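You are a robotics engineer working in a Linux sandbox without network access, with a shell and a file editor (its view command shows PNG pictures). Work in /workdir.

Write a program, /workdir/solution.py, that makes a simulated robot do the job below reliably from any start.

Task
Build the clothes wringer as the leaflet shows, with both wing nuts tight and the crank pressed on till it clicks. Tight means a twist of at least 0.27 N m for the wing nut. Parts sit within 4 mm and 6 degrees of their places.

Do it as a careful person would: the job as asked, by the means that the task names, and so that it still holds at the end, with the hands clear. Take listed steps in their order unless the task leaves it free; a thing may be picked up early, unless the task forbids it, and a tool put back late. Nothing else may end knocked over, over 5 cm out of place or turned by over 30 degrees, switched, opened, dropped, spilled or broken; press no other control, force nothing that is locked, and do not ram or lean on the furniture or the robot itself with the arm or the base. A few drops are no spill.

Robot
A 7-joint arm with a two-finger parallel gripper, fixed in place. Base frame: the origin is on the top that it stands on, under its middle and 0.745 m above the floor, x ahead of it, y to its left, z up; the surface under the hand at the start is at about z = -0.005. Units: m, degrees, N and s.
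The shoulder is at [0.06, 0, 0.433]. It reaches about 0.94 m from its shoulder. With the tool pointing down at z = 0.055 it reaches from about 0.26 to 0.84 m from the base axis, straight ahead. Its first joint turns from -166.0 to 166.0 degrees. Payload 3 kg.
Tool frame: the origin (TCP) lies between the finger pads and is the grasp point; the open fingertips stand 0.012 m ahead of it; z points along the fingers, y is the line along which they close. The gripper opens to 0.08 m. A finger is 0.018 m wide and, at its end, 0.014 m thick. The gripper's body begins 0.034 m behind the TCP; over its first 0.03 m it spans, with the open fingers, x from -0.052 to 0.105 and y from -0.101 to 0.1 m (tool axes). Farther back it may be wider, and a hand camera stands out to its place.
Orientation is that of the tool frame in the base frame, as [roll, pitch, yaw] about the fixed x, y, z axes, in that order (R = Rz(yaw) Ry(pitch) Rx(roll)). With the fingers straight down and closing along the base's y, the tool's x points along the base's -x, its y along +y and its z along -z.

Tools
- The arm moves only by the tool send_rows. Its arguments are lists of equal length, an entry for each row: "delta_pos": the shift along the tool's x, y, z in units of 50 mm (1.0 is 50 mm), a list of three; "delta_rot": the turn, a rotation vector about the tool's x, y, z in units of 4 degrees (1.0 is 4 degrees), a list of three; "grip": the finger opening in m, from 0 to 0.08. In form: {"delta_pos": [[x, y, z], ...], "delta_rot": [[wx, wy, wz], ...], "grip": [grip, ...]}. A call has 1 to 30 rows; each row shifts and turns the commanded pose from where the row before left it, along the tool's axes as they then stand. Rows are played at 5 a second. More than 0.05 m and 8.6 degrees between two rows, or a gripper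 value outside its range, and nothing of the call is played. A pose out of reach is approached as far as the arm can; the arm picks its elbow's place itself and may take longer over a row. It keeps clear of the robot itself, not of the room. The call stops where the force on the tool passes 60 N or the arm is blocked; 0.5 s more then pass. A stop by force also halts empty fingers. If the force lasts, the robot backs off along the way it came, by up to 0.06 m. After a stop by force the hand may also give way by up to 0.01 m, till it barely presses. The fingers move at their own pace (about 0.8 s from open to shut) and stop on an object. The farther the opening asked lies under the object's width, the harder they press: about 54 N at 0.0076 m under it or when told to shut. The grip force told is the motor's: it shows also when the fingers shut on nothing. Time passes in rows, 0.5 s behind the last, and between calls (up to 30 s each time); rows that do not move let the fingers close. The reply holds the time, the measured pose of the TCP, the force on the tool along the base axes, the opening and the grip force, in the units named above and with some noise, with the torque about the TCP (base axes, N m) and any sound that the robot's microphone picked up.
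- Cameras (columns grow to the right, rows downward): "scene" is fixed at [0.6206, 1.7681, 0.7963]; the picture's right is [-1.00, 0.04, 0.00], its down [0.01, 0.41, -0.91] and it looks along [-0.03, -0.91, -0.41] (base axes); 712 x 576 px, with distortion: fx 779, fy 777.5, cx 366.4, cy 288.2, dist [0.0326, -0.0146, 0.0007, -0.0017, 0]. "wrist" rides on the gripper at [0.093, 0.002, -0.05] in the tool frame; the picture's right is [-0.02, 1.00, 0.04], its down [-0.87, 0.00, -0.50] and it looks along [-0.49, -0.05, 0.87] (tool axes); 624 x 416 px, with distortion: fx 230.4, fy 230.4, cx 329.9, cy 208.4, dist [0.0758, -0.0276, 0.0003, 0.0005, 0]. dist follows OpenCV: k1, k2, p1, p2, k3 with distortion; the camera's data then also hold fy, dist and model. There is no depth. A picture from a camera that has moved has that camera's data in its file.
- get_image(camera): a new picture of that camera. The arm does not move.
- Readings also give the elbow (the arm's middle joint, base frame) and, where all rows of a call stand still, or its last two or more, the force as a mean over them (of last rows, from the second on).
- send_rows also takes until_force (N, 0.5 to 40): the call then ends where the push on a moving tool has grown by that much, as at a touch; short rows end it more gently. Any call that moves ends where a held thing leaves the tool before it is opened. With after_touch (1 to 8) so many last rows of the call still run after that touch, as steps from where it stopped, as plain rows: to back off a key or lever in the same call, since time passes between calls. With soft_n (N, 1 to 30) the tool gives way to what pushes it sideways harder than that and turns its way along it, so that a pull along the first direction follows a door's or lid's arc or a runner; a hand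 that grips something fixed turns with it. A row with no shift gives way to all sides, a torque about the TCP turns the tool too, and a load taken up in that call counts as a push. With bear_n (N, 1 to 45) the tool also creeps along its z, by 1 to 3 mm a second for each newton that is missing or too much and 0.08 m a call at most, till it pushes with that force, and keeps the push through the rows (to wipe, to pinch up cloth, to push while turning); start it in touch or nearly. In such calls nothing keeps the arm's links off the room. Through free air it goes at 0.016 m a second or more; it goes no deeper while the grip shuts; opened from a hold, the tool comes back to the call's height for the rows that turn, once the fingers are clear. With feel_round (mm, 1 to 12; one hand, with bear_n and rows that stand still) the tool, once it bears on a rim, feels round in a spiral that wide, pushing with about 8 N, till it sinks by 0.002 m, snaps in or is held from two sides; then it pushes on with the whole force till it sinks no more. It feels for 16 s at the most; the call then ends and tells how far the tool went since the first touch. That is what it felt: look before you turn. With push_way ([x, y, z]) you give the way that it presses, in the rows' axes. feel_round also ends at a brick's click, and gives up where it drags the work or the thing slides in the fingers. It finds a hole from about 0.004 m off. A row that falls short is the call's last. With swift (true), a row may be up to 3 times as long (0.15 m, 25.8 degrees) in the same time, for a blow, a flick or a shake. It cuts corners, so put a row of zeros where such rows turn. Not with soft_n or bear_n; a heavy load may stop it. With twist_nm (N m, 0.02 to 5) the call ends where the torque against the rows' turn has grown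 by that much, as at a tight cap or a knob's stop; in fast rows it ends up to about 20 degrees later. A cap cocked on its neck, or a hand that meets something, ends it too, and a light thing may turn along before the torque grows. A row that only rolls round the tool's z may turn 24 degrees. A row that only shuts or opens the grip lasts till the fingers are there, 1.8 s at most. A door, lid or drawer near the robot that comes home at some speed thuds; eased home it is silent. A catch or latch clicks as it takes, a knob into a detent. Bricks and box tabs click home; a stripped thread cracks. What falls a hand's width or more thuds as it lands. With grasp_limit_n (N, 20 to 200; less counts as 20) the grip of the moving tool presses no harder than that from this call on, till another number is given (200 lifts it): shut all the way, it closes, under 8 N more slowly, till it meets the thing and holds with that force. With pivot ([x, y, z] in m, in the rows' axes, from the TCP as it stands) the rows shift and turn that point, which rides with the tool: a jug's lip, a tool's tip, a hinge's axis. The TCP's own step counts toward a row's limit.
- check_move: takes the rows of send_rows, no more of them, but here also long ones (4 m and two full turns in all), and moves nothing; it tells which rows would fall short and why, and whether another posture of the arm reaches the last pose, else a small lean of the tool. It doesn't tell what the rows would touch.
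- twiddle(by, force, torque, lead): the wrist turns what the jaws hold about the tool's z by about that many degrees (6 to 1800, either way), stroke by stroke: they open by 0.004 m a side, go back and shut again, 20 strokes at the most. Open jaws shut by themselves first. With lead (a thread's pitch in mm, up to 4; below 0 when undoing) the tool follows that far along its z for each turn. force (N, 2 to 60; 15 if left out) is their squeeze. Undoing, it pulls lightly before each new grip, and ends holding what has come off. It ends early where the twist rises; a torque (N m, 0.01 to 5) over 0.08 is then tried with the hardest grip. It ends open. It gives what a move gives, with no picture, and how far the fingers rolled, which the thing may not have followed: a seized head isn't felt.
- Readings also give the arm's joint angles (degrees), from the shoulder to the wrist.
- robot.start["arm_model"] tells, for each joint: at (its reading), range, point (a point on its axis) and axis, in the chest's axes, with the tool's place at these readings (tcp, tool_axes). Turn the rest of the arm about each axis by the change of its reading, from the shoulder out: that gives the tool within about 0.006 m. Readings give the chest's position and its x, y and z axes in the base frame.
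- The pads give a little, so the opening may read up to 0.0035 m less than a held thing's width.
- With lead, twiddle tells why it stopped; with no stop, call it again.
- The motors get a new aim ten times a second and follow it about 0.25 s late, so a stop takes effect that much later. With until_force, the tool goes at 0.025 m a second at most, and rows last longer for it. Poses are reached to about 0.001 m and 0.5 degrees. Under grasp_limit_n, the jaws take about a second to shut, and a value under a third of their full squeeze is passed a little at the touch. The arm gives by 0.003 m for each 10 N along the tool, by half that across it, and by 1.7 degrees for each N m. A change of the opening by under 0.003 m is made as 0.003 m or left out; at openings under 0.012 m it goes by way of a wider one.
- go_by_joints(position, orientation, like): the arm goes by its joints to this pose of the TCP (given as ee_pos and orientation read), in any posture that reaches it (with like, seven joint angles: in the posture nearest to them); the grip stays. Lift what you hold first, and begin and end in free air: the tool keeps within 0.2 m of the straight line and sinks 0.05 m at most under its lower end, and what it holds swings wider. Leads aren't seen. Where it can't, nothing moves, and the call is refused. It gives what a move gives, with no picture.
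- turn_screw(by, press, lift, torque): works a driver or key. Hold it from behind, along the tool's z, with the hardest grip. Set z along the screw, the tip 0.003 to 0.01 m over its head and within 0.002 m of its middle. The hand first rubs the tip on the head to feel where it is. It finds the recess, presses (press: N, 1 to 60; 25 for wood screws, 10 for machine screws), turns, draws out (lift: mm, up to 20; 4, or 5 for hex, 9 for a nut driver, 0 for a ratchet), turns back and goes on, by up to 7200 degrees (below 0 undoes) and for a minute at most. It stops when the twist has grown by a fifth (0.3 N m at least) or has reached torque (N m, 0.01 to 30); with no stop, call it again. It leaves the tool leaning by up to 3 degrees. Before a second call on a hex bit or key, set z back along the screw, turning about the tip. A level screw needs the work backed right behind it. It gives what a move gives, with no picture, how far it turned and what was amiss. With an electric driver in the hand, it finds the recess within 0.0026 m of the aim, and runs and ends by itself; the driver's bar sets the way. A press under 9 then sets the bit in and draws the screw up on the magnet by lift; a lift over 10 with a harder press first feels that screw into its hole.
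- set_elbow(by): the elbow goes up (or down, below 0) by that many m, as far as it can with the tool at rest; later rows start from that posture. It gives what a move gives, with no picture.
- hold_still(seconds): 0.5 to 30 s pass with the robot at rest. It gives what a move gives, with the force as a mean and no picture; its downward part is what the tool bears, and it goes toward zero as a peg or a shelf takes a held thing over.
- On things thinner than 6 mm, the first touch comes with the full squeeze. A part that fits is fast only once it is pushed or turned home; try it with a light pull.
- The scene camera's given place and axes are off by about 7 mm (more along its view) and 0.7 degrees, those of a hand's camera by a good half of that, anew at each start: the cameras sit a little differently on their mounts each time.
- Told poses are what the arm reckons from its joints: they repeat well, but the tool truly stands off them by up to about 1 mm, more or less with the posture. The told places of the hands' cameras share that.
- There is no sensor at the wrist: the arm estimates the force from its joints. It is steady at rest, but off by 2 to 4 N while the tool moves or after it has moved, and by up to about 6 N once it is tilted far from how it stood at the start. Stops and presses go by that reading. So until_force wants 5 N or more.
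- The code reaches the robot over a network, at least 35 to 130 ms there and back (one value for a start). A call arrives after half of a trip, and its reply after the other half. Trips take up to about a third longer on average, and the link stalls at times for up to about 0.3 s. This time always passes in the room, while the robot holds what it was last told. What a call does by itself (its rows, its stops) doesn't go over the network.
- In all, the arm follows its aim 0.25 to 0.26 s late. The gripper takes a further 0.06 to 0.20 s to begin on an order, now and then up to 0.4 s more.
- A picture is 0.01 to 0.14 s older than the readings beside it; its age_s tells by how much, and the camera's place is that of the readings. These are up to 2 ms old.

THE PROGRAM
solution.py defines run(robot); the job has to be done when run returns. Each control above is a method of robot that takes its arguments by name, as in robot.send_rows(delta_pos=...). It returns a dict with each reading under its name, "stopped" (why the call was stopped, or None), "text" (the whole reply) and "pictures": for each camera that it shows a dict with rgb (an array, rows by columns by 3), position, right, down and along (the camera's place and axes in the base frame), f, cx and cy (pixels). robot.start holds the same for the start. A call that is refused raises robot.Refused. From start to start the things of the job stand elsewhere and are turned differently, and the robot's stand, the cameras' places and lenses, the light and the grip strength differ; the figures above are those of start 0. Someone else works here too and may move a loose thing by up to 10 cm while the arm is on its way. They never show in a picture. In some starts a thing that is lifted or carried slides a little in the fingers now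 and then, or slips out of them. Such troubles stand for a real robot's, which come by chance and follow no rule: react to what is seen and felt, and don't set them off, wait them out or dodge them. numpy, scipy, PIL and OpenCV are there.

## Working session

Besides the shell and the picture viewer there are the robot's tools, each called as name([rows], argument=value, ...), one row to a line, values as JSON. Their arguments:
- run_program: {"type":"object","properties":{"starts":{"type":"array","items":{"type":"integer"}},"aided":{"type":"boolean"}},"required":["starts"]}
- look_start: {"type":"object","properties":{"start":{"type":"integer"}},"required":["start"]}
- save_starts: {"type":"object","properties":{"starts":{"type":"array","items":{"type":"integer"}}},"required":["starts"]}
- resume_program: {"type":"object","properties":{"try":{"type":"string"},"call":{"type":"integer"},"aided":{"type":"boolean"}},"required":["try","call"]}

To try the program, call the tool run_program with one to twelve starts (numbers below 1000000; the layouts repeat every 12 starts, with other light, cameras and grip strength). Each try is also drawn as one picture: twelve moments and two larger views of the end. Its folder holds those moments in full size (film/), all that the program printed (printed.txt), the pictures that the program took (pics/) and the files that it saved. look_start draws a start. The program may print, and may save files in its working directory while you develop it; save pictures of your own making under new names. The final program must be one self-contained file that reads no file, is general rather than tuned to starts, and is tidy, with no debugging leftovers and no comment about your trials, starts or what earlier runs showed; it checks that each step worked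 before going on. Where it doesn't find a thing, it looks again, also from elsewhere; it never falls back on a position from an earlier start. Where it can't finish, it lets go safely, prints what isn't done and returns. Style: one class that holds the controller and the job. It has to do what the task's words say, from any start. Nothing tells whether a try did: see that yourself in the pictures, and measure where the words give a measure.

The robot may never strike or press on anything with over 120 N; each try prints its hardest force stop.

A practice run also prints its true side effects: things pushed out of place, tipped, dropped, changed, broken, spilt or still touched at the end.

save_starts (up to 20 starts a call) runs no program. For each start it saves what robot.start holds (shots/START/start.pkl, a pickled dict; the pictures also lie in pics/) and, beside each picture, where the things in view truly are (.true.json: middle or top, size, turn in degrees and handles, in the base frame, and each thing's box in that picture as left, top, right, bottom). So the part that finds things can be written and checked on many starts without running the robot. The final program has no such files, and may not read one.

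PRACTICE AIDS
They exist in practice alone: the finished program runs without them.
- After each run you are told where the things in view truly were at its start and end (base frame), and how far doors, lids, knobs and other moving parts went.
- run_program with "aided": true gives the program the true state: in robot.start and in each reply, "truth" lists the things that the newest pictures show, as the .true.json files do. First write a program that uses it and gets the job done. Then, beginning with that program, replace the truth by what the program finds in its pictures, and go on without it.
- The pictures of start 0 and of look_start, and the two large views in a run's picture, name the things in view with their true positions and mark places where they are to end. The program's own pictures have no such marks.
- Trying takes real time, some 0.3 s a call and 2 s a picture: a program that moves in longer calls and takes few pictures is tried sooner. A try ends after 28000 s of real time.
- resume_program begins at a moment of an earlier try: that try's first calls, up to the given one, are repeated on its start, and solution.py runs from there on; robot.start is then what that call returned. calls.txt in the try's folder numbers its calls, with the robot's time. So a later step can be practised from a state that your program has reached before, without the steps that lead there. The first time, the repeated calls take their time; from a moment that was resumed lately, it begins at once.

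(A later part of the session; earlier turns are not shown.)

```bash
cd /workdir && cat src/e_arm.py src/g_plan.py
```

```text
# Stances for looking over the table: x, y, z (mm, frame axes), the camera's heading and its added dip (degrees).
SURVEY = [(-110, -10, 220, 200, 25), (-290, -60, 200, 200, 0), (-320, -70, 220, 270, 5), (-20, -40, 220, 270, 10),
          (-70, -20, 220, 360, -10), (180, -130, 215, 380, 25), (360, -150, 140, 360, 15), (360, 30, 140, 360, 15),
          (400, -60, 140, 270, 15), (240, 20, 150, 270, 15), (250, -170, 140, 270, 15), (370, -130, 140, 200, 15),
          (300, 20, 150, 190, 15)]
LOOKOUT = 0.28  # the height from which the frame is looked for
HEIGHTS = (0.05, 0.08, 0.11, 0.15, 0.19, 0.22, 0.25, 0.28, 0.32)  # at which the tool may cross the table


class WringerBuilder:
    """The arm's controller and the job."""

    def __init__(self, robot):
        self.robot = robot
        self.reply = self.tool = self.joints = self.opening = None
        self.parts, self.steps, self.shunned, self.mirages = [], [], [], []
        self.held = self.hold = self.width = self.frame = self.site = None
        self.heard, self.rounds = "", 0
        self.note(robot.start)
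        self.aim, self.grip = self.tool, min(self.opening, 0.08)
        model = robot.start["arm_model"]
        joints = np.array(model["point"]) + robot.start["chest position"]
        self.shoulder = joints[1]
        self.upper_arm, self.forearm = norm(joints[3] - joints[1]), norm(joints[4] - joints[3])
        wrist = np.array(model["tool_axes"]) @ (np.array(model["point"][4]) - model["tcp"])
        self.wrist_aside, self.wrist_back = norm(wrist[:2]), -wrist[2]
        self.forearm_bend = np.radians(angle(joints[4] - joints[3], model["axis"][4]))
        self.roll_middle = np.mean(model["range"][6])
        self.mount = inverse(self.tool) @ make_view(robot.start["pictures"]["wrist"]).told
        self.lens = np.eye(4)
        self.grey = np.log(np.full(3, 128, np.float32))
        self.finger, self.palm = solid(*finger_shape(), step=3), solid(*palm_shape(self.mount[:3, 3]), step=12)
        self.wrist = solid(*wrist_shape(), step=20)
        self.scale = 1.0

    # ------------------------------------------------------------ the arm

    def note(self, reply):
        self.reply = reply
        self.tool = pose(Rotation.from_euler("xyz", reply["orientation"], degrees=True).as_matrix(), reply["ee_pos"])
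        self.joints, self.opening = np.array(reply["joint angles"]), reply["opening"]
        self.heard += "".join(line for line in reply["text"].splitlines() if line.startswith("heard"))
        if self.held and (self.opening < self.width / 2 or "left the tool" in (reply["stopped"] or "")):
            log("DROPPED", self.held.kind.name, self.opening, self.width)  # DEV
            self.held.kind.rests = self.held.kind.falls
            self.held.T, self.held.near, self.held = None, self.tool[:3, 3], None

    def posture(self, T):
        """The arm with its elbow up and the tool at T, for one pose or an array of them."""
        x, z = T[..., :3, 0], T[..., :3, 2]
        knuckle = T[..., :3, 3] - z * self.wrist_back - self.shoulder
        inward = unit(z * dot(knuckle, z)[..., None] - knuckle)
        span = knuckle + inward * self.wrist_aside
        length, out = np.sqrt(dot(span, span)), unit(span * [1, 1, 0])
        cosine = (length ** 2 + self.forearm ** 2 - self.upper_arm ** 2) / (2 * length * self.forearm)
        dip = (np.arccos(np.clip(cosine, -1, 1)) - np.arcsin(span[..., 2] / length) + self.forearm_bend)[..., None]
        axis, level = out * np.cos(dip) - EZ * np.sin(dip), np.cross(EZ, out)
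        roll = np.degrees(np.arctan2(dot(np.cross(inward, x), z), dot(inward, x))) - self.roll_middle
        return Record(wrist=span + self.shoulder, axis=axis, roll=(roll + 180) % 360 - 180,
                      bend=np.degrees(np.arcsin(dot(np.cross(axis, z), level))), aside=dot(z, level),
                      spare=self.upper_arm + self.forearm - length)

    def lean_and_heading(self, T):
        """A tool pose as a lean from straight down and a heading, counted the way that the last joint can turn."""
        lean = swing(-EZ, T[:3, 2])
        x = lean[:3, :3].T @ T[:3, 0]
        heading = np.degrees(np.arctan2(-x[1], -x[0]))
        out = T[:3, 3] - T[:3, 2] * self.wrist_back - self.shoulder
        near = np.degrees(np.arctan2(out[1], out[0])) - self.posture(T).roll - self.roll_middle
        return rotvec(lean), (heading - near + 180) % 360 - 180 + near

    def between(self, A, B, step, swivel):
        """Tool poses from A to B, at most step metres and swivel degrees apart, easing in and out."""
        (lean_a, heading_a), (lean_b, heading_b) = self.lean_and_heading(A), self.lean_and_heading(B)
        sweep = abs(heading_b - heading_a) + np.degrees(norm(lean_b - lean_a))
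        count = max(1, int(np.ceil(max(norm(B[:3, 3] - A[:3, 3]) / step, sweep / swivel))))
        pace = np.ones(count) if count < 3 else np.r_[0.4, np.ones(count), 0.4]
        return [pose(rotation(lean_a + (lean_b - lean_a) * u), A[:3, 3] + (B[:3, 3] - A[:3, 3]) * u)
                @ turn(EZ, heading_a + (heading_b - heading_a) * u) @ turn(EY, 180) for u in np.cumsum(pace) / pace.sum()]

    def play(self, poses, **options):
        """Sends the tool through the poses, one row each."""
        for first in range(0, len(poses), 30):
            batch = [rounded(T) for T in poses[first:first + 30]]
            rows = [inverse(a) @ b for a, b in zip([rounded(self.aim)] + batch, batch)]
            self.note(self.robot.send_rows(delta_pos=[(row[:3, 3] / 0.05).round(7).tolist() for row in rows],
                                           delta_rot=[(np.degrees(rotvec(row)) / 4).round(7).tolist() for row in rows],
                                           grip=[float(self.grip)] * len(rows), **options))
            self.aim = batch[-1]
            log("  play", len(rows), options or "", "at", self.where(), "err", (self.tool[:3, 3] - self.aim[:3, 3]) / MM, round(turn_between(self.tool, self.aim), 2), self.reply["ft_force"], "open", self.opening, "q", self.joints.round().tolist(), self.reply["stopped"] or "")  # DEV
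            if self.reply["stopped"] or "out of reach" in self.reply["text"] or norm((self.tool - self.aim)[:3, 3]) > 0.03:
                log("SHORT", [l for l in self.reply["text"].splitlines() if "reach" in l]) if not self.reply["stopped"] else 0  # DEV
                self.aim = self.tool
                return False
        return True

    def move(self, *goals, step=0.04, swivel=8.0, rest=0):
        """Moves through free air by way of the given poses; tells whether the tool arrived."""
        poses = []
        for a, b in zip((self.aim,) + goals, goals):
            poses += self.between(a, b, step, swivel)
        self.play(poses + poses[-1:] * rest)
        miss = inverse(self.aim) @ self.tool
        share = 1.0 if norm(miss[:3, 3]) > 2 * MM or turn_between(miss, np.eye(4)) > 1 else 0.2 * (len(poses) > 3)
        self.aim = self.aim @ pose(rotation(rotvec(miss) * share), miss[:3, 3] * share)
        return norm(self.tool[:3, 3] - goals[-1][:3, 3]) < 6 * MM and turn_between(self.tool, goals[-1]) < 3

    def steer(self, goal, step=0.004, rest=1, **options):
        """A short move that also makes up for what the tool now stands off its aim."""
        return self.play((poses := self.between(self.aim, goal @ inverse(self.tool) @ self.aim, step, 3.0))
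                         + poses[-1:] * rest, **options)

    def feel(self, goal, force, step=0.004):
        """Steers to a pose until something stands in the way; gives the distance that is left."""
        left, held = np.inf, self.held
        while not self.steer(goal, step, until_force=force) and self.held is held:
            before, left = left, norm((self.tool - goal)[:3, 3])
            if left < 1.5 * MM or left > before - MM:
                break
        return norm((self.tool - goal)[:3, 3])

    def set_grip(self, opening, **options):
        self.grip = float(np.clip(opening, 0, 0.08))
        self.play([self.aim] * 2, **options)

    def picture(self):
        """A new view from the hand's camera, which also tells the tool's pose more finely than the readings."""
        picture = self.robot.get_image(camera="wrist")["pictures"]["wrist"]
        view = make_view(picture)
        view.T, view.tool, view.opening = view.told @ self.lens, view.told @ inverse(self.mount), self.opening
        self.balance(view)
        view.id = keep_shot(picture, self)  # DEV
        return view

    def stance(self, x, y, z, heading, pitch=0.0):
        """A tool pose over the board's point (mm): the camera looks along heading, and further down by pitch."""
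        return self.site @ at_mm(x, y, z) @ turn(EZ, heading) @ turn(EY, 180 + pitch)

    # ------------------------------------------------------------ planning

    def hand(self, T, opening):
        """The palm and both fingers as (solid, pose) pairs."""
        out = shift(EY * opening / 2)
        return [(self.palm, T), (self.finger, T @ out), (self.finger, T @ np.diag([-1, -1, 1, 1]) @ out)]

    def obstacles(self, but=None):
        return self.fixed + self.scenery(but)[1:]

    def strain(self, T):
        """How awkward tool poses are for the arm; infinite where they can't be taken."""
        arm, lean = self.posture(T), np.degrees(np.arccos(np.clip(-T[..., 2, 2], -1, 1)))
        cost = (lean / 60 + 3 * above(np.abs(arm.roll), 130, 180) ** 2 + 6 * above(arm.bend, 25, -25) ** 2
                + 2 * arm.aside ** 2 + 2 * above(arm.spare, 0.04, 0.005) ** 2 + 3 * above(arm.spare, 0.39, 0.425))
        return np.where((lean < 72) & (arm.spare > 0.005) & (arm.spare < 0.425) & (arm.bend > -25), cost, np.inf)

    def crowding(self, T, opening, things):
        """How tight the hand stands among things; infinite where it touches them."""
        arm, cost = self.posture(T), 0.0
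        wrist = (self.wrist, shift(arm.wrist) @ swing(EZ, arm.axis))
        if any(gap(wrist, thing, FREE_AIR) < FREE_AIR for thing in things):
            return np.inf
        for piece, least, ample in zip(self.hand(T, opening), (2.5, 0.4, 0.4), (10, 4, 4)):
            for thing in things:
                room = gap(piece, thing, ample * MM) / MM
                if room < least:
                    return np.inf
                on_floor = piece[0] is self.finger and (thing is self.table or thing is self.board)
                cost += (0.1 if on_floor else 1.2) * ((ample - room) / (ample - least)) ** 2
        return cost

    def room(self, T):
        """How far the hand and what it holds keep from everything at tool pose T, up to the width of free air."""
        moving = self.hand(T, max(self.grip, self.opening))
        moving += [(self.held.kind.solid, T @ self.hold)] if self.held else []
        return min(gap(piece, thing, FREE_AIR) for thing in self.obstacles(self.held) + [self.keep_out] for piece in moving)

    def way_out(self, T):
        """The nearest pose in free air that the tool reaches from T in a straight line, or None."""
        least = min(self.room(T) - 0.5 * MM, 2 * MM)
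        ahead, front = self.frame[:3, 0], -self.frame[:3, 1]
        for way in (backward(T), -T[:3, 2], unit(front + EZ / 3), unit(ahead + EZ / 3), unit(EZ / 3 - front)):
            for length in np.arange(0, 0.17, 0.005):
                room = self.room(P := shift(way * length) @ T)
                if room < least:
                    break
                if room >= FREE_AIR and all(self.room(raised(P, up)) > 6 * MM for up in np.arange(0.015, 0.21 - P[2, 3], 0.015)):
                    return P
        return None

    def route(self, start, end):
        """Poses that lead from one pose in free air to another: up as far as needed, across, and down."""
        ends = [[T] + [raised(T, height - T[2, 3]) for height in HEIGHTS if height > T[2, 3] + 0.01] for T in (start, end)]
        lowest = self.floors[1] + min(0.1, norm((end - start)[:2, 3]))
        ways = sorted(([a, b] for a in ends[0] for b in ends[1] if min(a[2, 3], b[2, 3]) > lowest),
                      key=lambda way: way[0][2, 3] + way[1][2, 3])
        for by_front in (False, True):
            for way in ways:
                if by_front:
                    heading = np.mean([self.lean_and_heading(T)[1] for T in way])
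                    front = shift(np.r_[self.spot(170, -140, 0)[:2, 3], max(T[2, 3] for T in way)])
                    way.insert(1, front @ turn(EZ, heading) @ turn(EY, 180))
                poses = [T for a, b in zip(way, way[1:]) for T in self.between(a, b, 0.02, 10)]
                arm = self.posture(np.array(poses))
                if arm.spare.min() > 0.002 and arm.bend.min() > min(0, arm.bend[0] - 5, arm.bend[-1] - 5) and all(
                        self.room(T) > FREE_AIR - MM for first in (2, 0, 3, 1) for T in poses[first::4]):
                    return way
        return None

    def travel(self, goal):
        """Goes to a tool pose, over and around things and feeling its way in; tells whether the tool arrived."""
        start, end = self.way_out(self.aim), self.way_out(goal)
        if start is None:
            log("NO WAY OUT")  # DEV
            self.feel(raised(self.tool, max(0, self.frame[2, 3] + 0.25 - self.tool[2, 3])), 10)
            start = self.aim
        way = None if end is None else self.route(start, end)
        log("travel", apply(inverse(self.frame), goal[:3, 3]) / MM, way and [int(T[2, 3] / MM) for T in way], end is None)  # DEV
        if way is None:
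            return False
        way = [start] + way + [end]
        way = [b for a, b in zip([self.aim] + way, way) if not np.allclose(a, b)] or [end]
        return self.move(*way, rest=1) and (np.allclose(end, goal) or self.feel(goal, 10) < 3 * MM)

    def seat_goals(self, seat):
        """Where a part may be let go for a seat: in it, or a little above, from where it slides home."""
        return [Record(T=about(raised(T, drop * MM)[:3, 3], turn(self.frame[:3, 0], tilt)) @ raised(T, drop * MM),
                       seat=seat, drop=drop * MM, tilt=tilt, cost=drop / 6 + tilt / 8)
                for T in lookalikes(seat.kind, seat.T) for drop in seat.drops for tilt in seat.tilts]

    def berths(self, part, things):
        """Poses in which a part can rest on free places of the board."""
        kind, s = part.kind, part.kind.solid
        points = np.array([self.spot(x, y, BOARD_TOP)[:3, 3] for x in range(-340, 380, 20) for y in range(-180, 60, 20)])
        room = np.min([distance(other, apply(inverse(P), points + EZ * 5 * MM)) for other, P in things[2:]], axis=0)
        beside = distance(self.stand[0], apply(inverse(self.frame), points))
        costs = (4 * above(room, 0.08, 0) ** 2 + 2 * above(beside, 0.13, 0.05) + np.linalg.norm(points - part.T[:3, 3], axis=1)
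                 + 6 * np.abs(np.linalg.norm(points, axis=1) - 0.6))
        chosen, found = [], []
        for k in np.argsort(costs):
            if len(chosen) < 3 + 3 * kind.large and all(norm(points[k] - points[other]) > 0.07 for other in chosen):
                chosen.append(k)
                found += [(costs[k] + 3 * (down[2] > -0.9), T) for down, period in kind.rests for heading in range(0, period, 30)
                          if all(gap((s, T := shift(points[k]) @ turn(EZ, heading) @ resting(s, down)), thing, 0.01) >= 0.01
                                 for thing in things[2:])]
        return found

    def berth_goals(self, kind, T, cost):
        """Where a part may be let go to rest at T: there, or tipped so little that it settles there."""
        s, goals = kind.solid, []
        if kind.large:
            tilts, axes = (62,) * (len(kind.rests) > 1), [EX]
        else:
            tilts, axes = (8,) if s.half[2] > 0.02 else (9, 18), [EY] if kind.tube else [EY, EX]
        for P in lookalikes(kind, T):
            goals += [Record(T=raised(P, drop), rest=T, seat=None, drop=drop, cost=cost + drop / MM) for drop in (0, 3 * MM)]
            for tipped in [P @ turn(axis, side * tilt) for tilt in tilts for axis in axes for side in SIDES if T[2, 2] > 0.99]:
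                corner = s.corners[apply(tipped, s.corners)[:, 2].argmin()]
                goals.append(Record(T=shift(apply(P, corner) - apply(tipped, corner)) @ tipped, rest=T, seat=None, drop=0.0,
                                    cost=cost + min(turn_between(P, tipped) / 8, 3)))
        return goals

    def appraise(self, grasp, option, things):
        """What the tightness of taking or letting go a part by a grasp adds to the cost; notes the best opening."""
        T = option.T @ (grasp.H if hasattr(option, "seat") else grasp.G)
        shut = self.crowding(T, grasp.width, things)
        shut += (0, 5, np.inf)[min(2, sum(norm((T - P)[:3, 3]) < 0.01 and turn_between(T, P) < 18 for P in self.shunned))]
        if shut == np.inf or hasattr(option, "seat"):
            return shut if shut == np.inf else (shut + self.crowding(T, grasp.width + LET_GO, things)) / 2
        cost, option.opening = min((extra + self.crowding(T, grasp.width + more, things), grasp.width + more)
                                   for more, extra in ((12 * MM, 0), (6 * MM, 0.5)))
        return shut + cost

    def plan(self, part, goals, things, berths=()):
        """The first move on the cheapest way to bring a part to one of the goals, if need be by way of berths.

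        Places and grasps are the nodes of a graph; its edges are checked for room only once they lie on the best path.
        """
        kind = part.kind
        grasps = [Record(G=inverse(self.hold), H=inverse(self.hold), width=self.opening, cost=0, fits=True)] if self.held else kind.grasps
        takes = [[Record(T=P, cost=5) for P in lookalikes(kind, T)] for T in [part.T] + [T for _, T in berths]] + [[]]
        puts = [[]] + [self.berth_goals(kind, T, cost) for cost, T in berths] + [goals]
        end, edges = len(puts) - 1, {}
        for place in range(end + 1):
            for options, way in ((takes[place], 1), (puts[place], -1)):
                holds = np.array([grasp.G if way > 0 else grasp.H for grasp in grasps])
                tools = np.array([option.T for option in options]).reshape(-1, 1, 4, 4) @ holds
                lowest = (tools[..., 2, :3] @ self.palm.corners.T).min(-1) + tools[..., 2, 3]
                costs = np.where(lowest > self.floors[int(0 < place < end)] + 2 * MM, self.strain(tools), np.inf)
                for k, g in np.argwhere((costs < np.inf) & [grasp.fits or not (place == end and goals[0].seat) for grasp in grasps]):
                    cost = costs[k, g] + options[k].cost + (grasps[g].cost if way > 0 else 0.1)
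                    edges.setdefault((place, end + 1 + g)[::way], []).append([cost, False, options[k]])
        if self.held:
            edges[0, end + 1] = [[1, True, Record(T=None, opening=None)]]
        weights = np.zeros((end + 1 + len(grasps),) * 2)
        for edge, options in edges.items():
            options.sort(key=lambda option: option[0])
            weights[edge] = options[0][0]
        weights = csr_matrix(weights)
        while True:
            costs, before = dijkstra(weights, indices=0, return_predecessors=True)
            if costs[end] == np.inf:
                return None
            nodes = [end]
            while nodes[0]:
                nodes.insert(0, before[nodes[0]])
            path = list(zip(nodes, nodes[1:]))
            edge = next((edge for edge in path[:1] + path[:0:-1] if not edges[edge][0][1]), None)
            if edge is None:
                take, put = (edges[edge][0][2] for edge in path[:2])
                return Record(part=part, cost=costs[end], grasp=grasps[nodes[1] - end - 1], T=take.T,
                              opening=take.opening, goal=put, moves=len(path) // 2)
            cost, _, option = edges[edge][0]
            option = Record(**vars(option))
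            edges[edge][0] = [cost + self.appraise(grasps[max(edge) - end - 1], option, things), True, option]
            edges[edge].sort(key=lambda option: option[0])
            weights[edge] = edges[edge][0][0]

    def plan_step(self, seat):
        """The best next move for a seat, with any of the loose parts of its kind that have been seen."""
        goals, plans = self.seat_goals(seat), []
        for roundabout in (False, True):
            for part in self.loose(seat.kind):
                things = self.obstacles(part)
                plans.append(self.plan(part, goals, things, self.berths(part, things) if roundabout else ()))
            best = min(filter(None, plans), key=lambda plan: plan.cost, default=None)
            if best and best.cost < 20:
                break
        return best

    def plan_aside(self, part):
        """The best move that brings a part to a free place."""
        things = self.obstacles(part)
        goals = [goal for cost, T in self.berths(part, things) for goal in self.berth_goals(part.kind, T, cost)]
        if part is self.held and part.kind.large:
            goals.append(Record(T=part.T, rest=part.T, seat=None, drop=0.0, cost=0.0))
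        return self.plan(part, goals, things) if goals else None

    def plan_pinch(self, part):
        """A move that gets a small part out of a spot where none of its grasps has room."""
        if part.kind.large:
            return None
        s, things, best = part.kind.solid, self.obstacles(part), None
        places = np.unique([apply(T, s.middle)[:2].round(4) for _, T in self.berths(part, things)], axis=0)
        lowest = np.r_[apply(part.T, s.middle)[:2], apply(part.T, s.corners)[:, 2].min()]
        rests = [shift(np.r_[place, self.floors[1]]) @ turn(EZ, a) @ shift(-lowest) @ part.T
                 for place in places for a in range(0, 360, 45)]
        for grasp in pinches(s, part.T):
            take, cost = Record(T=part.T), grasp.cost + self.strain(part.T @ grasp.G)
            bound = best.cost if best else np.inf
            if cost < bound and (cost := cost + self.appraise(grasp, take, things)) < bound:
                goals = (Record(T=T, rest=T, seat=None, drop=0.0) for T in sorted(rests, key=lambda T: self.strain(T @ grasp.G)))
                goal = next((goal for goal in goals if self.appraise(grasp, goal, things) < 3), None)
                if goal:
                    best = Record(part=part, cost=cost, grasp=grasp, T=part.T, opening=take.opening, goal=goal, moves=1)
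        return best

    def plan_clearing(self, part):
        """A move that takes away a loose neighbour of a part, the nearest that can be taken."""
        near = [(gap((part.kind.solid, part.T), (other.kind.solid, other.T), 0.05), k) for k, other in enumerate(self.parts)
                if other is not part and not other.seat and other.T is not None]
        return next(filter(None, (self.plan_aside(self.parts[k]) for room, k in sorted(near) if room < 0.05)), None)

    def within_reach(self, part, things):
        """Whether any grasp of a part has room among the things."""
        return any(self.strain(T @ grasp.G) < 6 and self.appraise(grasp, Record(T=T), things) < np.inf
                   for T in lookalikes(part.kind, part.T) for grasp in part.kind.grasps)

    def plan_next(self, seat):
        """The next move toward filling a seat, or None."""
        others = (way(part) for way in (self.plan_aside, self.plan_pinch, self.plan_clearing) for part in self.loose(seat.kind))
        return self.plan_step(seat) or next(filter(None, others), None)

    def seats(self):
        """The leaflet's steps: each part's place, how far above it the part meets its guides, and how to let go."""
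        def seat(name, T, entry, drops=(0,), tilts=(0,)):
            return Record(kind=self.kinds[name], T=T, entry=entry * self.scale * MM, drops=drops, tilts=tilts,
                          done=False, missed=False)

        axle, along = SILL_TOP + 12.6 + SHAFT_RADIUS, turn(EY, 90)
        block, washer = SILL_TOP + 61.6, POST_TOP + BAR_THICK
        ends, studs = [(s * POST_X, 0) for s in SIDES], [(s * POST_X, -s * STUD_Y) for s in SIDES]
        return ([seat("pan", self.spot(0, 0, 10.2), 5.5)]
                + [seat("fork", self.spot(*xy, SILL_TOP), POST_TOP - SILL_TOP, range(0, 40, 3)) for xy in ends]
                + [seat("drive roller", self.spot(0, 0, axle) @ along, block - axle + SHAFT_RADIUS),
                   seat("top roller", self.spot(0, 0, axle + 2 * ROLLER_RADIUS) @ along, 10)]
                + [seat("block", self.spot(*xy, block), POST_TOP - block, range(0, 30, 2)) for xy in ends]
                + [seat("spring", self.spot(*xy, block + 14.3), 9.5, (0, 1.5, 3)) for xy in ends]
                + [seat("bar", self.spot(0, 0, POST_TOP), STUD_TOP - POST_TOP)]
                + [seat("washer", self.spot(*xy, washer), STUD_TOP - washer, (1, 3, 5, 7)) for xy in studs]
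                + [seat("nut", self.spot(*xy, STUD_TOP - 7.2), 7.2) for xy in studs]
                + [seat("shelf", self.spot(0, PIN_Y, PIN_FOOT), PIN_TOP - PIN_FOOT, (21,), range(14, 30, 2))]
                + [seat("guide", self.spot(s * PIN_X, PIN_Y, PIN_FOOT + 8.4), PIN_TOP - PIN_FOOT - 8.4, (0, 2, 4, 6))
                   for s in SIDES]
                + [seat("crank", self.spot(DRIVE_END - 17, 0, axle) @ along, 19)])
```

```bash
cd /workdir && cat src/f_see.py src/d_find.py
```

```text
    # ------------------------------------------------------------ finding things

    def spot(self, x, y, z):
        """A pose in the axes that the frame had at first, from mm at the kit's nominal size."""
        return self.site @ shift(np.array([x, y, z]) * self.scale * MM)

    def set_scene(self, frame):
        """Builds the solids of the kit and of all that stands round the frame."""
        self.frame = self.site = frame
        self.kinds = kit(self.scale, self.hand)
        self.stand = (solid(*frame_shape(), step=4, scale=self.scale), frame)
        self.rests = (solid(*rests_shape(), step=4, scale=self.scale), frame)
        self.board = (solid([box(*BOARD_X, *BOARD_Y, -40, BOARD_TOP)], step=50, scale=self.scale), frame)
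        self.table = (solid([box(-900, 900, -900, 900, -90, TABLE_TOP)], step=900, scale=self.scale), frame)
        self.fixed = [self.table, self.board, self.stand, self.rests, (solid(*robot_shape(0), step=15), np.eye(4)),
                      (solid(*backdrop_shape(), step=15), frame)]
        self.keep_out = (solid(*robot_shape(18), step=15), np.eye(4))
        self.floors = frame[2, 3] + np.array([TABLE_TOP, BOARD_TOP, 7.4]) * self.scale * MM

    def approach_frame(self, attempt):
        """Goes over the frame, as the scene camera or, failing that, a look round shows it; gives a view from there."""
        def over(place):
            heading = np.degrees(np.arctan2(place[1], place[0])) - 90
            self.move(raised(self.aim, LOOKOUT - self.aim[2, 3]),
                      shift(np.r_[place[:2], LOOKOUT]) @ turn(EZ, heading) @ at_mm(-70, 0, 0) @ turn(EY, 170), rest=1)
            return self.picture()

        if attempt:
            view = over(0.55 * turn(EZ, 120 - 40 * attempt)[:3, 0])
        else:
            view = make_view(self.robot.start["pictures"]["scene"])
        frame = sight_frame(view)
        return None if frame is None else over(frame[:3, 3])

    def find_frame(self, attempt):
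        """Finds the frame, and with it the kit's size and the true seat of the hand's camera; gives the views taken."""
        views = [self.approach_frame(attempt)]
        rough = views[0] and sight_frame(views[0])
        if rough is None:
            return None
        self.scale = 1.0
        self.set_scene(raised(rough, 5 * MM - rough[2, 3]))
        views += self.look_from(SURVEY)
        frame, self.scale, self.lens = calibrate(views[:7], rough, 1.0, np.eye(4), (12, 9, 7, 5, 4, 3, 2, 1.5))
        frame, self.scale, self.lens = calibrate(views, frame, self.scale, self.lens, (1.5, 1, 0.7, 0.6, 0.6))
        self.set_scene(frame)
        for view in views:
            self.balance(view)
        log("frame", self.frame[:3, 3] / MM, self.scale, self.lens[:3, 3] / MM, support(*self.stand, views[:7]))  # DEV
        return views if support(*self.stand, views[:7]) > 0.25 else None

    def pushed_frame(self, views, reach=0.012, turns=(0,)):
        """The frame's new pose if the pictures show that it has been pushed, else None."""
        s, others = self.stand[0], self.scenery()[1:]
        rough = max((best_shift(s, self.frame @ turn(EZ, a), views, grid(reach, 0.003), 2, others, 120) for a in turns),
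                    key=lambda f: f[0])[1]
        fits = [refine(s, T, views, (4, 3, 2, 1.3, 0.9, 0.6), others, LEVEL) for T in (self.frame, rough)]
        score, T = max(((support(s, T, views, others), T) for T in fits), key=lambda f: f[0])
        moved = np.linalg.norm(apply(T, s.corners) - apply(self.frame, s.corners), axis=1).max()
        log("follow", len(views), round(support(*self.stand, views, others), 2), round(score, 2), (T - self.frame)[:3, 3] @ self.frame[:3, :3] / MM, round(turn_between(T, self.frame), 2))  # DEV
        return T if moved > MM and score > max(0.3, 1.15 * support(*self.stand, views, others)) else None

    def follow_frame(self):
        """Looks where the frame now stands; all that is fitted to it has gone along."""
        self.grip = 0.08
        views = self.look_round(self.frame[:3, 3], 240, 3)
        T = self.pushed_frame(views, 0.11, range(-24, 25, 3)) if len(views) > 1 else None
        if T is not None:
            log("FRAME MOVED")  # DEV
            for thing in self.steps + [part for part in self.parts if part.seat]:
                thing.T = T @ inverse(self.frame) @ thing.T
            self.frame = T
            self.fixed[2] = self.stand = (self.stand[0], T)

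    def look_from(self, stances):
        """Pictures from those of the stances that the arm can take."""
        return [self.picture() for stance in stances if self.travel(self.stance(*stance))]

    def balance(self, view):
        """Notes where the view shows the hand and the board, and the board's colour in it."""
        view.free = ~np.any([silhouette(view, s, T, 2) for s, T in self.hand(view.tool, view.opening)], axis=0)
        if self.site is None:
            return
        x, y = np.meshgrid(np.linspace(*BOARD_X, 80), np.linspace(*BOARD_Y, 30))
        pixels = project(view, apply(self.site, np.stack([x, y, 0 * x], -1) * self.scale * MM))
        rim = np.vstack([pixels[0], pixels[:, -1], pixels[-1, ::-1], pixels[::-1, 0]])
        view.board = cv2.fillPoly(np.zeros(view.free.shape, np.uint8), [np.clip(rim, -1e6, 1e6).astype(np.int32)], 1)
        shown = pixels[in_sight(view, pixels)]
        if len(shown) > 60:
            self.grey = np.log(np.median(sample(view.rgb, shown), axis=0) + 8).astype(np.float32)
        view.grey = self.grey

    def scenery(self, but=None):
        """All that can hide something: (solid, pose) pairs."""
        return [self.stand] + [(p.kind.solid, self.tool @ self.hold if p is self.held else p.T)
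                               for p in self.parts if p is not but and p.T is not None]

    def likely_places(self, kind, views, others, count):
        """The places where the pictures agree most on something of the kind's colour that isn't known yet."""
        x, y = np.meshgrid(np.arange(-600, 620, 4.0), np.arange(-258, 260, 4.0))
        best = np.zeros(x.shape)
        for z in (8, 24) if kind.large else (0, 9, 17):
            points = apply(self.site, np.stack([x, y, 0 * x + z], -1) * MM)
            votes, weights = np.zeros(x.shape), np.full(x.shape, 0.15)
            for view in views:
                pixels = project(view, points)
                weight = in_sight(view, pixels) * np.minimum(0.22 / np.linalg.norm(points - view.T[:3, 3], axis=2), 1) ** 3
                unknown = 1 - sample(covered(view, others).astype(np.uint8), pixels)
                votes += weight * unknown * sample(colour_map(view, kind.colour.split()[0]), pixels) / 255
                weights += weight * (0.3 + 0.7 * unknown)
            open_table = ((y < 112) | (x > 170)) & (np.linalg.norm(points[..., :2], axis=2) > 0.21)
            near, wide = (ndimage.gaussian_filter((votes / weights) ** 2 * open_table, kind.solid.radius / MM / k,
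                                                  mode="constant") for k in (12, 5))
            best = np.maximum(best, near - 0.8 * wide)
        peaks = np.argwhere((best == ndimage.maximum_filter(best, 5)) & (best > max(0.01, 0.15 * best.max())))
        return [points[i, j] for i, j in sorted(peaks, key=lambda p: -best[p[0], p[1]])[:count]]

    def merit(self, kind, T, views, others):
        """How well the edges and the colour in the pictures bear out a part of this kind at pose T."""
        s, inside, around = kind.solid, [], []
        for view in views:
            colour = colour_map(view, kind.colour) * ~covered(view, others)
            inside.append(colour[silhouette(view, s, T) & view.free])
            around.append(colour[silhouette(view, s, T, 7) & ~silhouette(view, s, T, 3) & view.free])
        fill, spill = (sum(c.sum(dtype=float) for c in cs) / 255 / (sum(map(len, cs)) + 1) for cs in (inside, around))
        self.terms = (round(support(s, T, views, others), 2), round(float(fill), 2), round(float(spill), 2))  # DEV
        return support(s, T, views, others) * min(1, (0.7 if kind.large else 0.3) + 2.5 * fill) + 0.25 * (fill - spill)

    def settle(self, kind, T, views, others):
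        """Lays a part that is seen nearly flat on the table, the board or a batten exactly so, if that fits as well."""
        s = kind.solid
        down = nearest_rest(kind, T)
        flat, best = about(apply(T, s.middle), swing(down, -EZ)) @ T, (support(s, T, views, others) - 0.05, T)
        for floor, (under, _) in zip(self.floors, (self.table, self.board, self.rests)):
            laid = shift(EZ * (floor - apply(flat, s.corners)[:, 2].min())) @ flat
            if abs(laid[2, 3] - flat[2, 3]) < 7 * MM and angle(down, -EZ) < 25:
                laid = refine(s, laid, views, (2, 1.3, 0.9, 0.6), others, LEVEL)
                local = apply(inverse(self.site) @ laid, s.points)
                clear = min(distance(thing[0], local).min() for thing in (self.board, self.rests)) > -1.5 * MM
                if clear and distance(under, local).min() < 1.5 * MM:
                    best = max(best, (support(s, laid, views, others), laid), key=lambda found: found[0])
        return best[1]

    def fit_at(self, kind, place, views, others):
        """The merit and pose of the best fit of a loose part near a place."""
        s, views = kind.solid, views_of(place, kind.solid.radius, views)
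        if len(views) < 2:
            return 0.0, None
        reach = max(0.009, s.radius * (0.8 if kind.name == "crank" else 0.45))
        rough = rough_poses(kind, place, views[:4], others, reach, np.linspace(self.floors[0], self.floors[2], 5))
        T = polish(s, [T for _, T in rough[:6]], views, others + [self.board])[1]
        if kind.name == "pan":  # its outline is the same either way up, so what its inside adds counts extra
            flipped = refine(s, T @ about(s.middle, turn(EX, 180)), views, others=others)
            T = max(T, flipped, key=lambda P: support(s, P, views, others) * (1 + 0.08 * P[2, 2]))
        elif not kind.large:
            T = self.settle(kind, T, views, others + [self.board])
        middle = apply(T, s.middle)
        inside = any(distance(other, apply(inverse(P), middle)[None])[0] < 0 for other, P in others + [self.rests])
        afloat = abs(min(gap((s, T), thing, 0.01) for thing in self.fixed[:4] + others)) > (7 if kind.large else 4.5) * MM
        if inside or afloat or angle(nearest_rest(kind, T), -EZ) > 40:
            return 0.0, None
        return self.merit(kind, T, views, others), T

    def search(self, kind, views, leniency=0.0):
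        """Finds the missing parts of a kind in the pictures, anywhere on the table; places that have misled count less."""
        def doubt(T):
            return 0.15 * sum(other is kind and norm(apply(T, kind.solid.middle) - place) < 8 * MM for other, place in self.mirages)

        others, count = self.scenery(), 3 if kind.large else 5 if kind.colour in ("red", "yellow") else 9
        found = [self.fit_at(kind, place, views, others) for place in self.likely_places(kind, views, others, count)]
        found = sorted(((merit - doubt(T), T) for merit, T in found if merit > 0.3), key=lambda f: -f[0])
        self.found = list(found)  # DEV
        for part in self.parts:
            if part.kind is kind and part.T is None and found and found[0][0] > (0.55 if kind.large else 0.45) - leniency:
                part.T = found[0][1]
                middle = apply(part.T, kind.solid.middle)
                found = [f for f in found if norm(apply(f[1], kind.solid.middle) - middle) > 13 * MM]

    def look_round(self, place, height, count=4):
        """Pictures of a place from several sides, from that height over it or from as near there as the arm can."""
        over = np.r_[unit(place[:2]) * np.clip(norm(place[:2]), 0.42, 0.8), place[2]]
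        x, y, z = apply(inverse(self.site), over) / MM
        stances = [next((T for up in range(0, 200, 25) for front in (0, 0.6 * up + 30)
                         if self.strain(T := self.stance(x, y - front, z + height + up, heading)) < 8 and self.room(T) >= FREE_AIR), None)
                   for heading in (190, 270, 350, 90, 230, 310)]
        now = self.lean_and_heading(self.aim)[1]
        stances = sorted([T for T in stances if T is not None][:count], key=lambda T: self.lean_and_heading(T)[1])
        if stances and now > np.mean([self.lean_and_heading(T)[1] for T in stances]):
            stances.reverse()
        return [self.picture() for T in stances if self.travel(T)]

    def lose(self, part):
        """Notes that a part is not where it was thought to be."""
        log("LOST", part.kind.name)  # DEV
        part.near = apply(part.T, part.kind.solid.middle)
        part.T = part.seat = None
        self.mirages.append((part.kind, part.near))

    def review(self, views, but=None):
        """Checks the loose parts that the pictures should show plainly."""
        for part in self.parts:
            if part is not but and not part.seat and part.T is not None:
                s, others = part.kind.solid, self.scenery(part)
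                middle = apply(part.T, s.middle)
                plain = [view for view in views_of(middle, s.radius, views, 3) if norm(view.T[:3, 3] - middle) < 0.2 + 3 * s.radius
                         and (in_sight(view, project(view, points := apply(part.T, s.points[::3])))
                              & unblocked(view, points, others + [self.board])).mean() > 0.7]
                if plain:  # DEV
                    log("  review", part.kind.name, len(plain), round(support(s, part.T, plain, others), 2))  # DEV
                if plain and support(s, part.T, plain, others) < SEEN and self.refit(part, part.T, plain)[0] < SEEN:
                    self.lose(part)

    def refit(self, part, T, views):
        """The support and pose of a part that should lie within a few millimetres of T."""
        kind, others = part.kind, self.scenery(part) + [self.board]
        freely = refine(kind.solid, T, views, (4, 3, 2, 1.3, 0.9, 0.6), others, (np.eye(3), (3, 3, 2, 4, 4, 6)))
        fits = [unspun(kind, self.settle(kind, P, views, others), T) for P in (freely, T)]
        return max(((support(kind.solid, P, views, others), P) for P in fits), key=lambda f: f[0])

    def confirm(self, part, T, views):
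        """Notes how a part lies that should be at T, by close pictures of it; tells whether they show it."""
        s, others = part.kind.solid, self.scenery(part) + [self.board]
        score, found = self.refit(part, T, views)
        log("inspect", part.kind.name, round(score, 2), [round(support(s, found, [v], others), 2) for v in views], "moved", (found - T)[:3, 3] / MM, round(turn_between(T, found), 1), true_error(self, part.kind, found))  # DEV
        other = self.fit_at(part.kind, apply(T, s.middle), views, others[:-1])[1] if score < 0.55 else None
        if other is not None and support(s, other, views, others) > score + 0.07:
            found = other
            log("wider", round(support(s, other, views, others), 2))  # DEV
        show(self, views, part.kind, found)  # DEV
        if support(s, found, views, others) < SEEN or support(s, found, views[-1:], others) < SEEN / 2:
            self.lose(part)
            return False
        part.T = found
        return True

    def examine(self, part):
        """Makes sure how a loose part lies, by close looks from several sides."""
        self.grip, middle = 0.08, apply(part.T, part.kind.solid.middle)
        views = self.look_round(middle, 150 if part.kind.large else 80, 3)
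        log("EXAMINE", part.kind.name, len(views))  # DEV
        if len(views) > 1:
            self.confirm(part, part.T, views)

    def hunt(self, kind=None):
        """Looks for lost parts round where they last were; for one of the given kind, also all over the table."""
        def seek(views, leniency=0.0):
            self.review(views)
            for other in self.kinds.values():
                if any(p.kind is other and p.T is None for p in self.parts):
                    self.search(other, views, leniency * (other is kind))
                    log("SEEK", other.name, len(views), [(round(f[0], 2), apply(inverse(self.site), f[1][:3, 3]) / MM) for f in self.found[:3]])  # DEV

        for part in self.parts:
            if part.T is None and part.near is not None:
                self.grip = 0.08
                place, part.near = np.r_[part.near[:2], self.floors[1]], None
                seek(self.look_round(place, 200 if part.kind.large else 125))
        if kind and not self.loose(kind):
            self.grip, self.rounds = 0.08, self.rounds + 1
            aside = 35 * turn(EZ, 130 * self.rounds)[:2, 0]
            seek(self.look_from([(x + aside[0], y + aside[1], *rest) for x, y, *rest in SURVEY]), 0.1 * self.rounds)

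    def loose(self, kind):
        """The parts of a kind that have been seen and are not fitted yet."""
        return [part for part in self.parts if part.kind is kind and not part.seat and part.T is not None]


def calibrate(views, frame, scale, lens, sigmas):
    """Fits the frame's pose, the kit's size and the true seat of the hand's camera to the frame and the pads."""
    spreads = np.r_[[20 * MM] * 3, np.radians([0.02, 0.02, 10]), [3 * MM] * 3, np.radians([0.25] * 3), 0.02]
    hold = np.diag(spreads ** -2.0)
    for sigma in sigmas:
        s, rows = solid(*frame_shape(), step=4, scale=scale), []
        for view in views:
            view.T = view.told @ lens
            whole = Record(**{**vars(view), "free": np.ones_like(view.free)})
            marks, along = pad_marks(view.opening)
            pads = edge_pixels(whole, apply(view.tool, marks), along @ view.tool[:3, :3].T)
            for seen, faint, fixed in ((outline(s, frame, view), 12, 1), (pads, 30, 0)):
                if len(seen[0]):
                    e = edge_terms(view, *seen, sigma, faint)
                    arm, sight, axes = e.points - frame[:3, 3], e.points - view.T[:3, 3], view.T[:3, :3]
                    rows.append((np.c_[e.gain * fixed, np.cross(arm, e.gain) * fixed, -e.gain @ axes,
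                                       -np.cross(sight, e.gain) @ axes, np.sum(arm * e.gain, 1) * fixed],
                                 e.place, e.trust))
        J, place, trust = (np.vstack(column) for column in zip(*rows))
        gone = np.r_[0, 0, 0, rotvec(swing(EZ, frame[:3, 2])), lens[:3, 3], rotvec(lens), 0]
        x = np.zeros(13)
        for _ in range(6):
            weight, offset = match_steps(place, trust, J @ x, sigma)
            weight = weight / sigma ** 2
            x = np.linalg.solve((J.T * weight) @ J + hold, J.T @ (weight * offset) - hold @ gone)
        frame = shift(x[:3]) @ about(frame[:3, 3], pose(rotation(x[3:6]), 0)) @ frame
        lens, scale = lens @ pose(rotation(x[9:12]), x[6:9]), scale * (1 + x[12])
    for view in views:
        view.T = view.told @ lens
    return frame, scale, lens


def views_of(place, radius, views, count=5):
    """The nearest views that show most of a ball."""
    rim = place + np.array([EX, EY, -EX, -EY, 0 * EZ]) * min(radius * 0.7, 0.025)
    shown = [v for v in views if in_sight(v, project(v, rim)).sum() >= 4 and norm(v.T[:3, 3] - place) < 0.35 + 2 * radius]
    return sorted(shown, key=lambda v: norm(v.T[:3, 3] - place))[:count]


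def polish(s, starts, views, others):
    """The best supported pose reached from the given ones, also by tipping the best of them this way and that."""
    def fitted(T):
        T = refine(s, T, views, (2.5, 2, 1.5, 1, 0.7), others)
        return support(s, T, views, others), T

    best = max(map(fitted, starts), key=lambda found: found[0])
    for _ in range(3):
        T = best[1]
        arms = np.ptp(s.corners, axis=0)
        tipped = [T @ about(s.middle, turn(axis, sign * min(16, 0.9 / np.delete(arms, k).max())))
                  for k, axis in enumerate(np.eye(3)) for sign in SIDES]
        other = max(map(fitted, tipped), key=lambda found: found[0])
        settled, best = other[0] < best[0] + 0.015, max(best, other, key=lambda found: found[0])
        if settled:
            break
    return best


def resting(s, down):
    """The pose of a solid that lies over the origin with the given direction down."""
    T = swing(down, -EZ)
    return shift(-np.r_[apply(T, s.middle)[:2], apply(T, s.corners)[:, 2].min()]) @ T


def rough_poses(kind, place, views, others, reach, floors):
    """Scored poses, best first, of a part that rests near a place on one of the floors (heights)."""
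    s, found = kind.solid, []
    step = 4 * MM if kind.large else 2 * MM
    shifts = grid(reach, step, floors)
    for down, period in kind.rests:
        lying = resting(s, down)
        for heading in range(0, period, 5 if kind.large else 12):
            T = shift(place * [1, 1, 0] + EZ * np.mean(floors)) @ turn(EZ, heading) @ lying
            found.append(best_shift(s, T, views, shifts - EZ * np.mean(floors), 3 if kind.large else 2, others, 40))
    return sorted(found, key=lambda f: -f[0])


def nearest_rest(kind, T):
    """The direction that would point down if the part lay in the rest that is nearest to its pose."""
    downs = [down for down, _ in kind.rests]
    if kind.tube or "roller" in kind.name:
        downs = [unit(-T[2, :3] * (np.abs(down) if down[2] else 1 - EZ)) for down in downs]
    return T[:3, :3] @ max(downs + [down * [-1, -1, 1] for down in downs], key=lambda down: -T[2, :3] @ down)


def sight_frame(view):
    """The rough pose of the frame, the green thing on the table, in one view; None if it doesn't show."""
    s = solid(*frame_shape(), step=5)
    r, g, b = np.moveaxis(np.log(cv2.GaussianBlur(view.rgb.astype(np.float32), (0, 0), 1) + 8), 2, 0)
    eye, places = view.T[:3, 3], []
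    for green, blue in ((0.3, -0.08), (0.3, 0.08), (0.18, 0.0), (0.4, 0.25)):
        _, _, stats, centres = cv2.connectedComponentsWithStats(((g - r > green) & (b - g < blue)).astype(np.uint8))
        for k in np.argsort(-stats[1:, 4])[:4] + 1:
            ray = view.T[:3, :3] @ camera_rays(view, centres[k])[0]
            place = (eye + ray * (0.04 - eye[2]) / ray[2]) * [1, 1, 0.1]
            if ray[2] < 0 and 0.3 < norm(place) < 0.85 and stats[k, 4] > 80 and all(norm(place - p) > 0.04 for p in places):
                places.append(place)
    shifts = grid(0.11, 0.006)
    rough = sorted((best_shift(s, shift(place) @ turn(EZ, a), [view], shifts, 3, most=150)
                    for place in places for a in range(0, 360, 4)), key=lambda f: -f[0])
    fits = [refine(s, best_shift(s, T, [view], shifts / 3, 3, most=150)[1], [view], (5, 4, 3, 2, 1.3),
                   slack=(np.eye(3), (50, 50, 3, 0.02, 0.02, 30))) for _, T in rough[:12]]
    score, frame = max(((support(s, T, [view]), T) for T in fits), key=lambda f: f[0], default=(0, None))
    return frame if score > 0.33 else None
```

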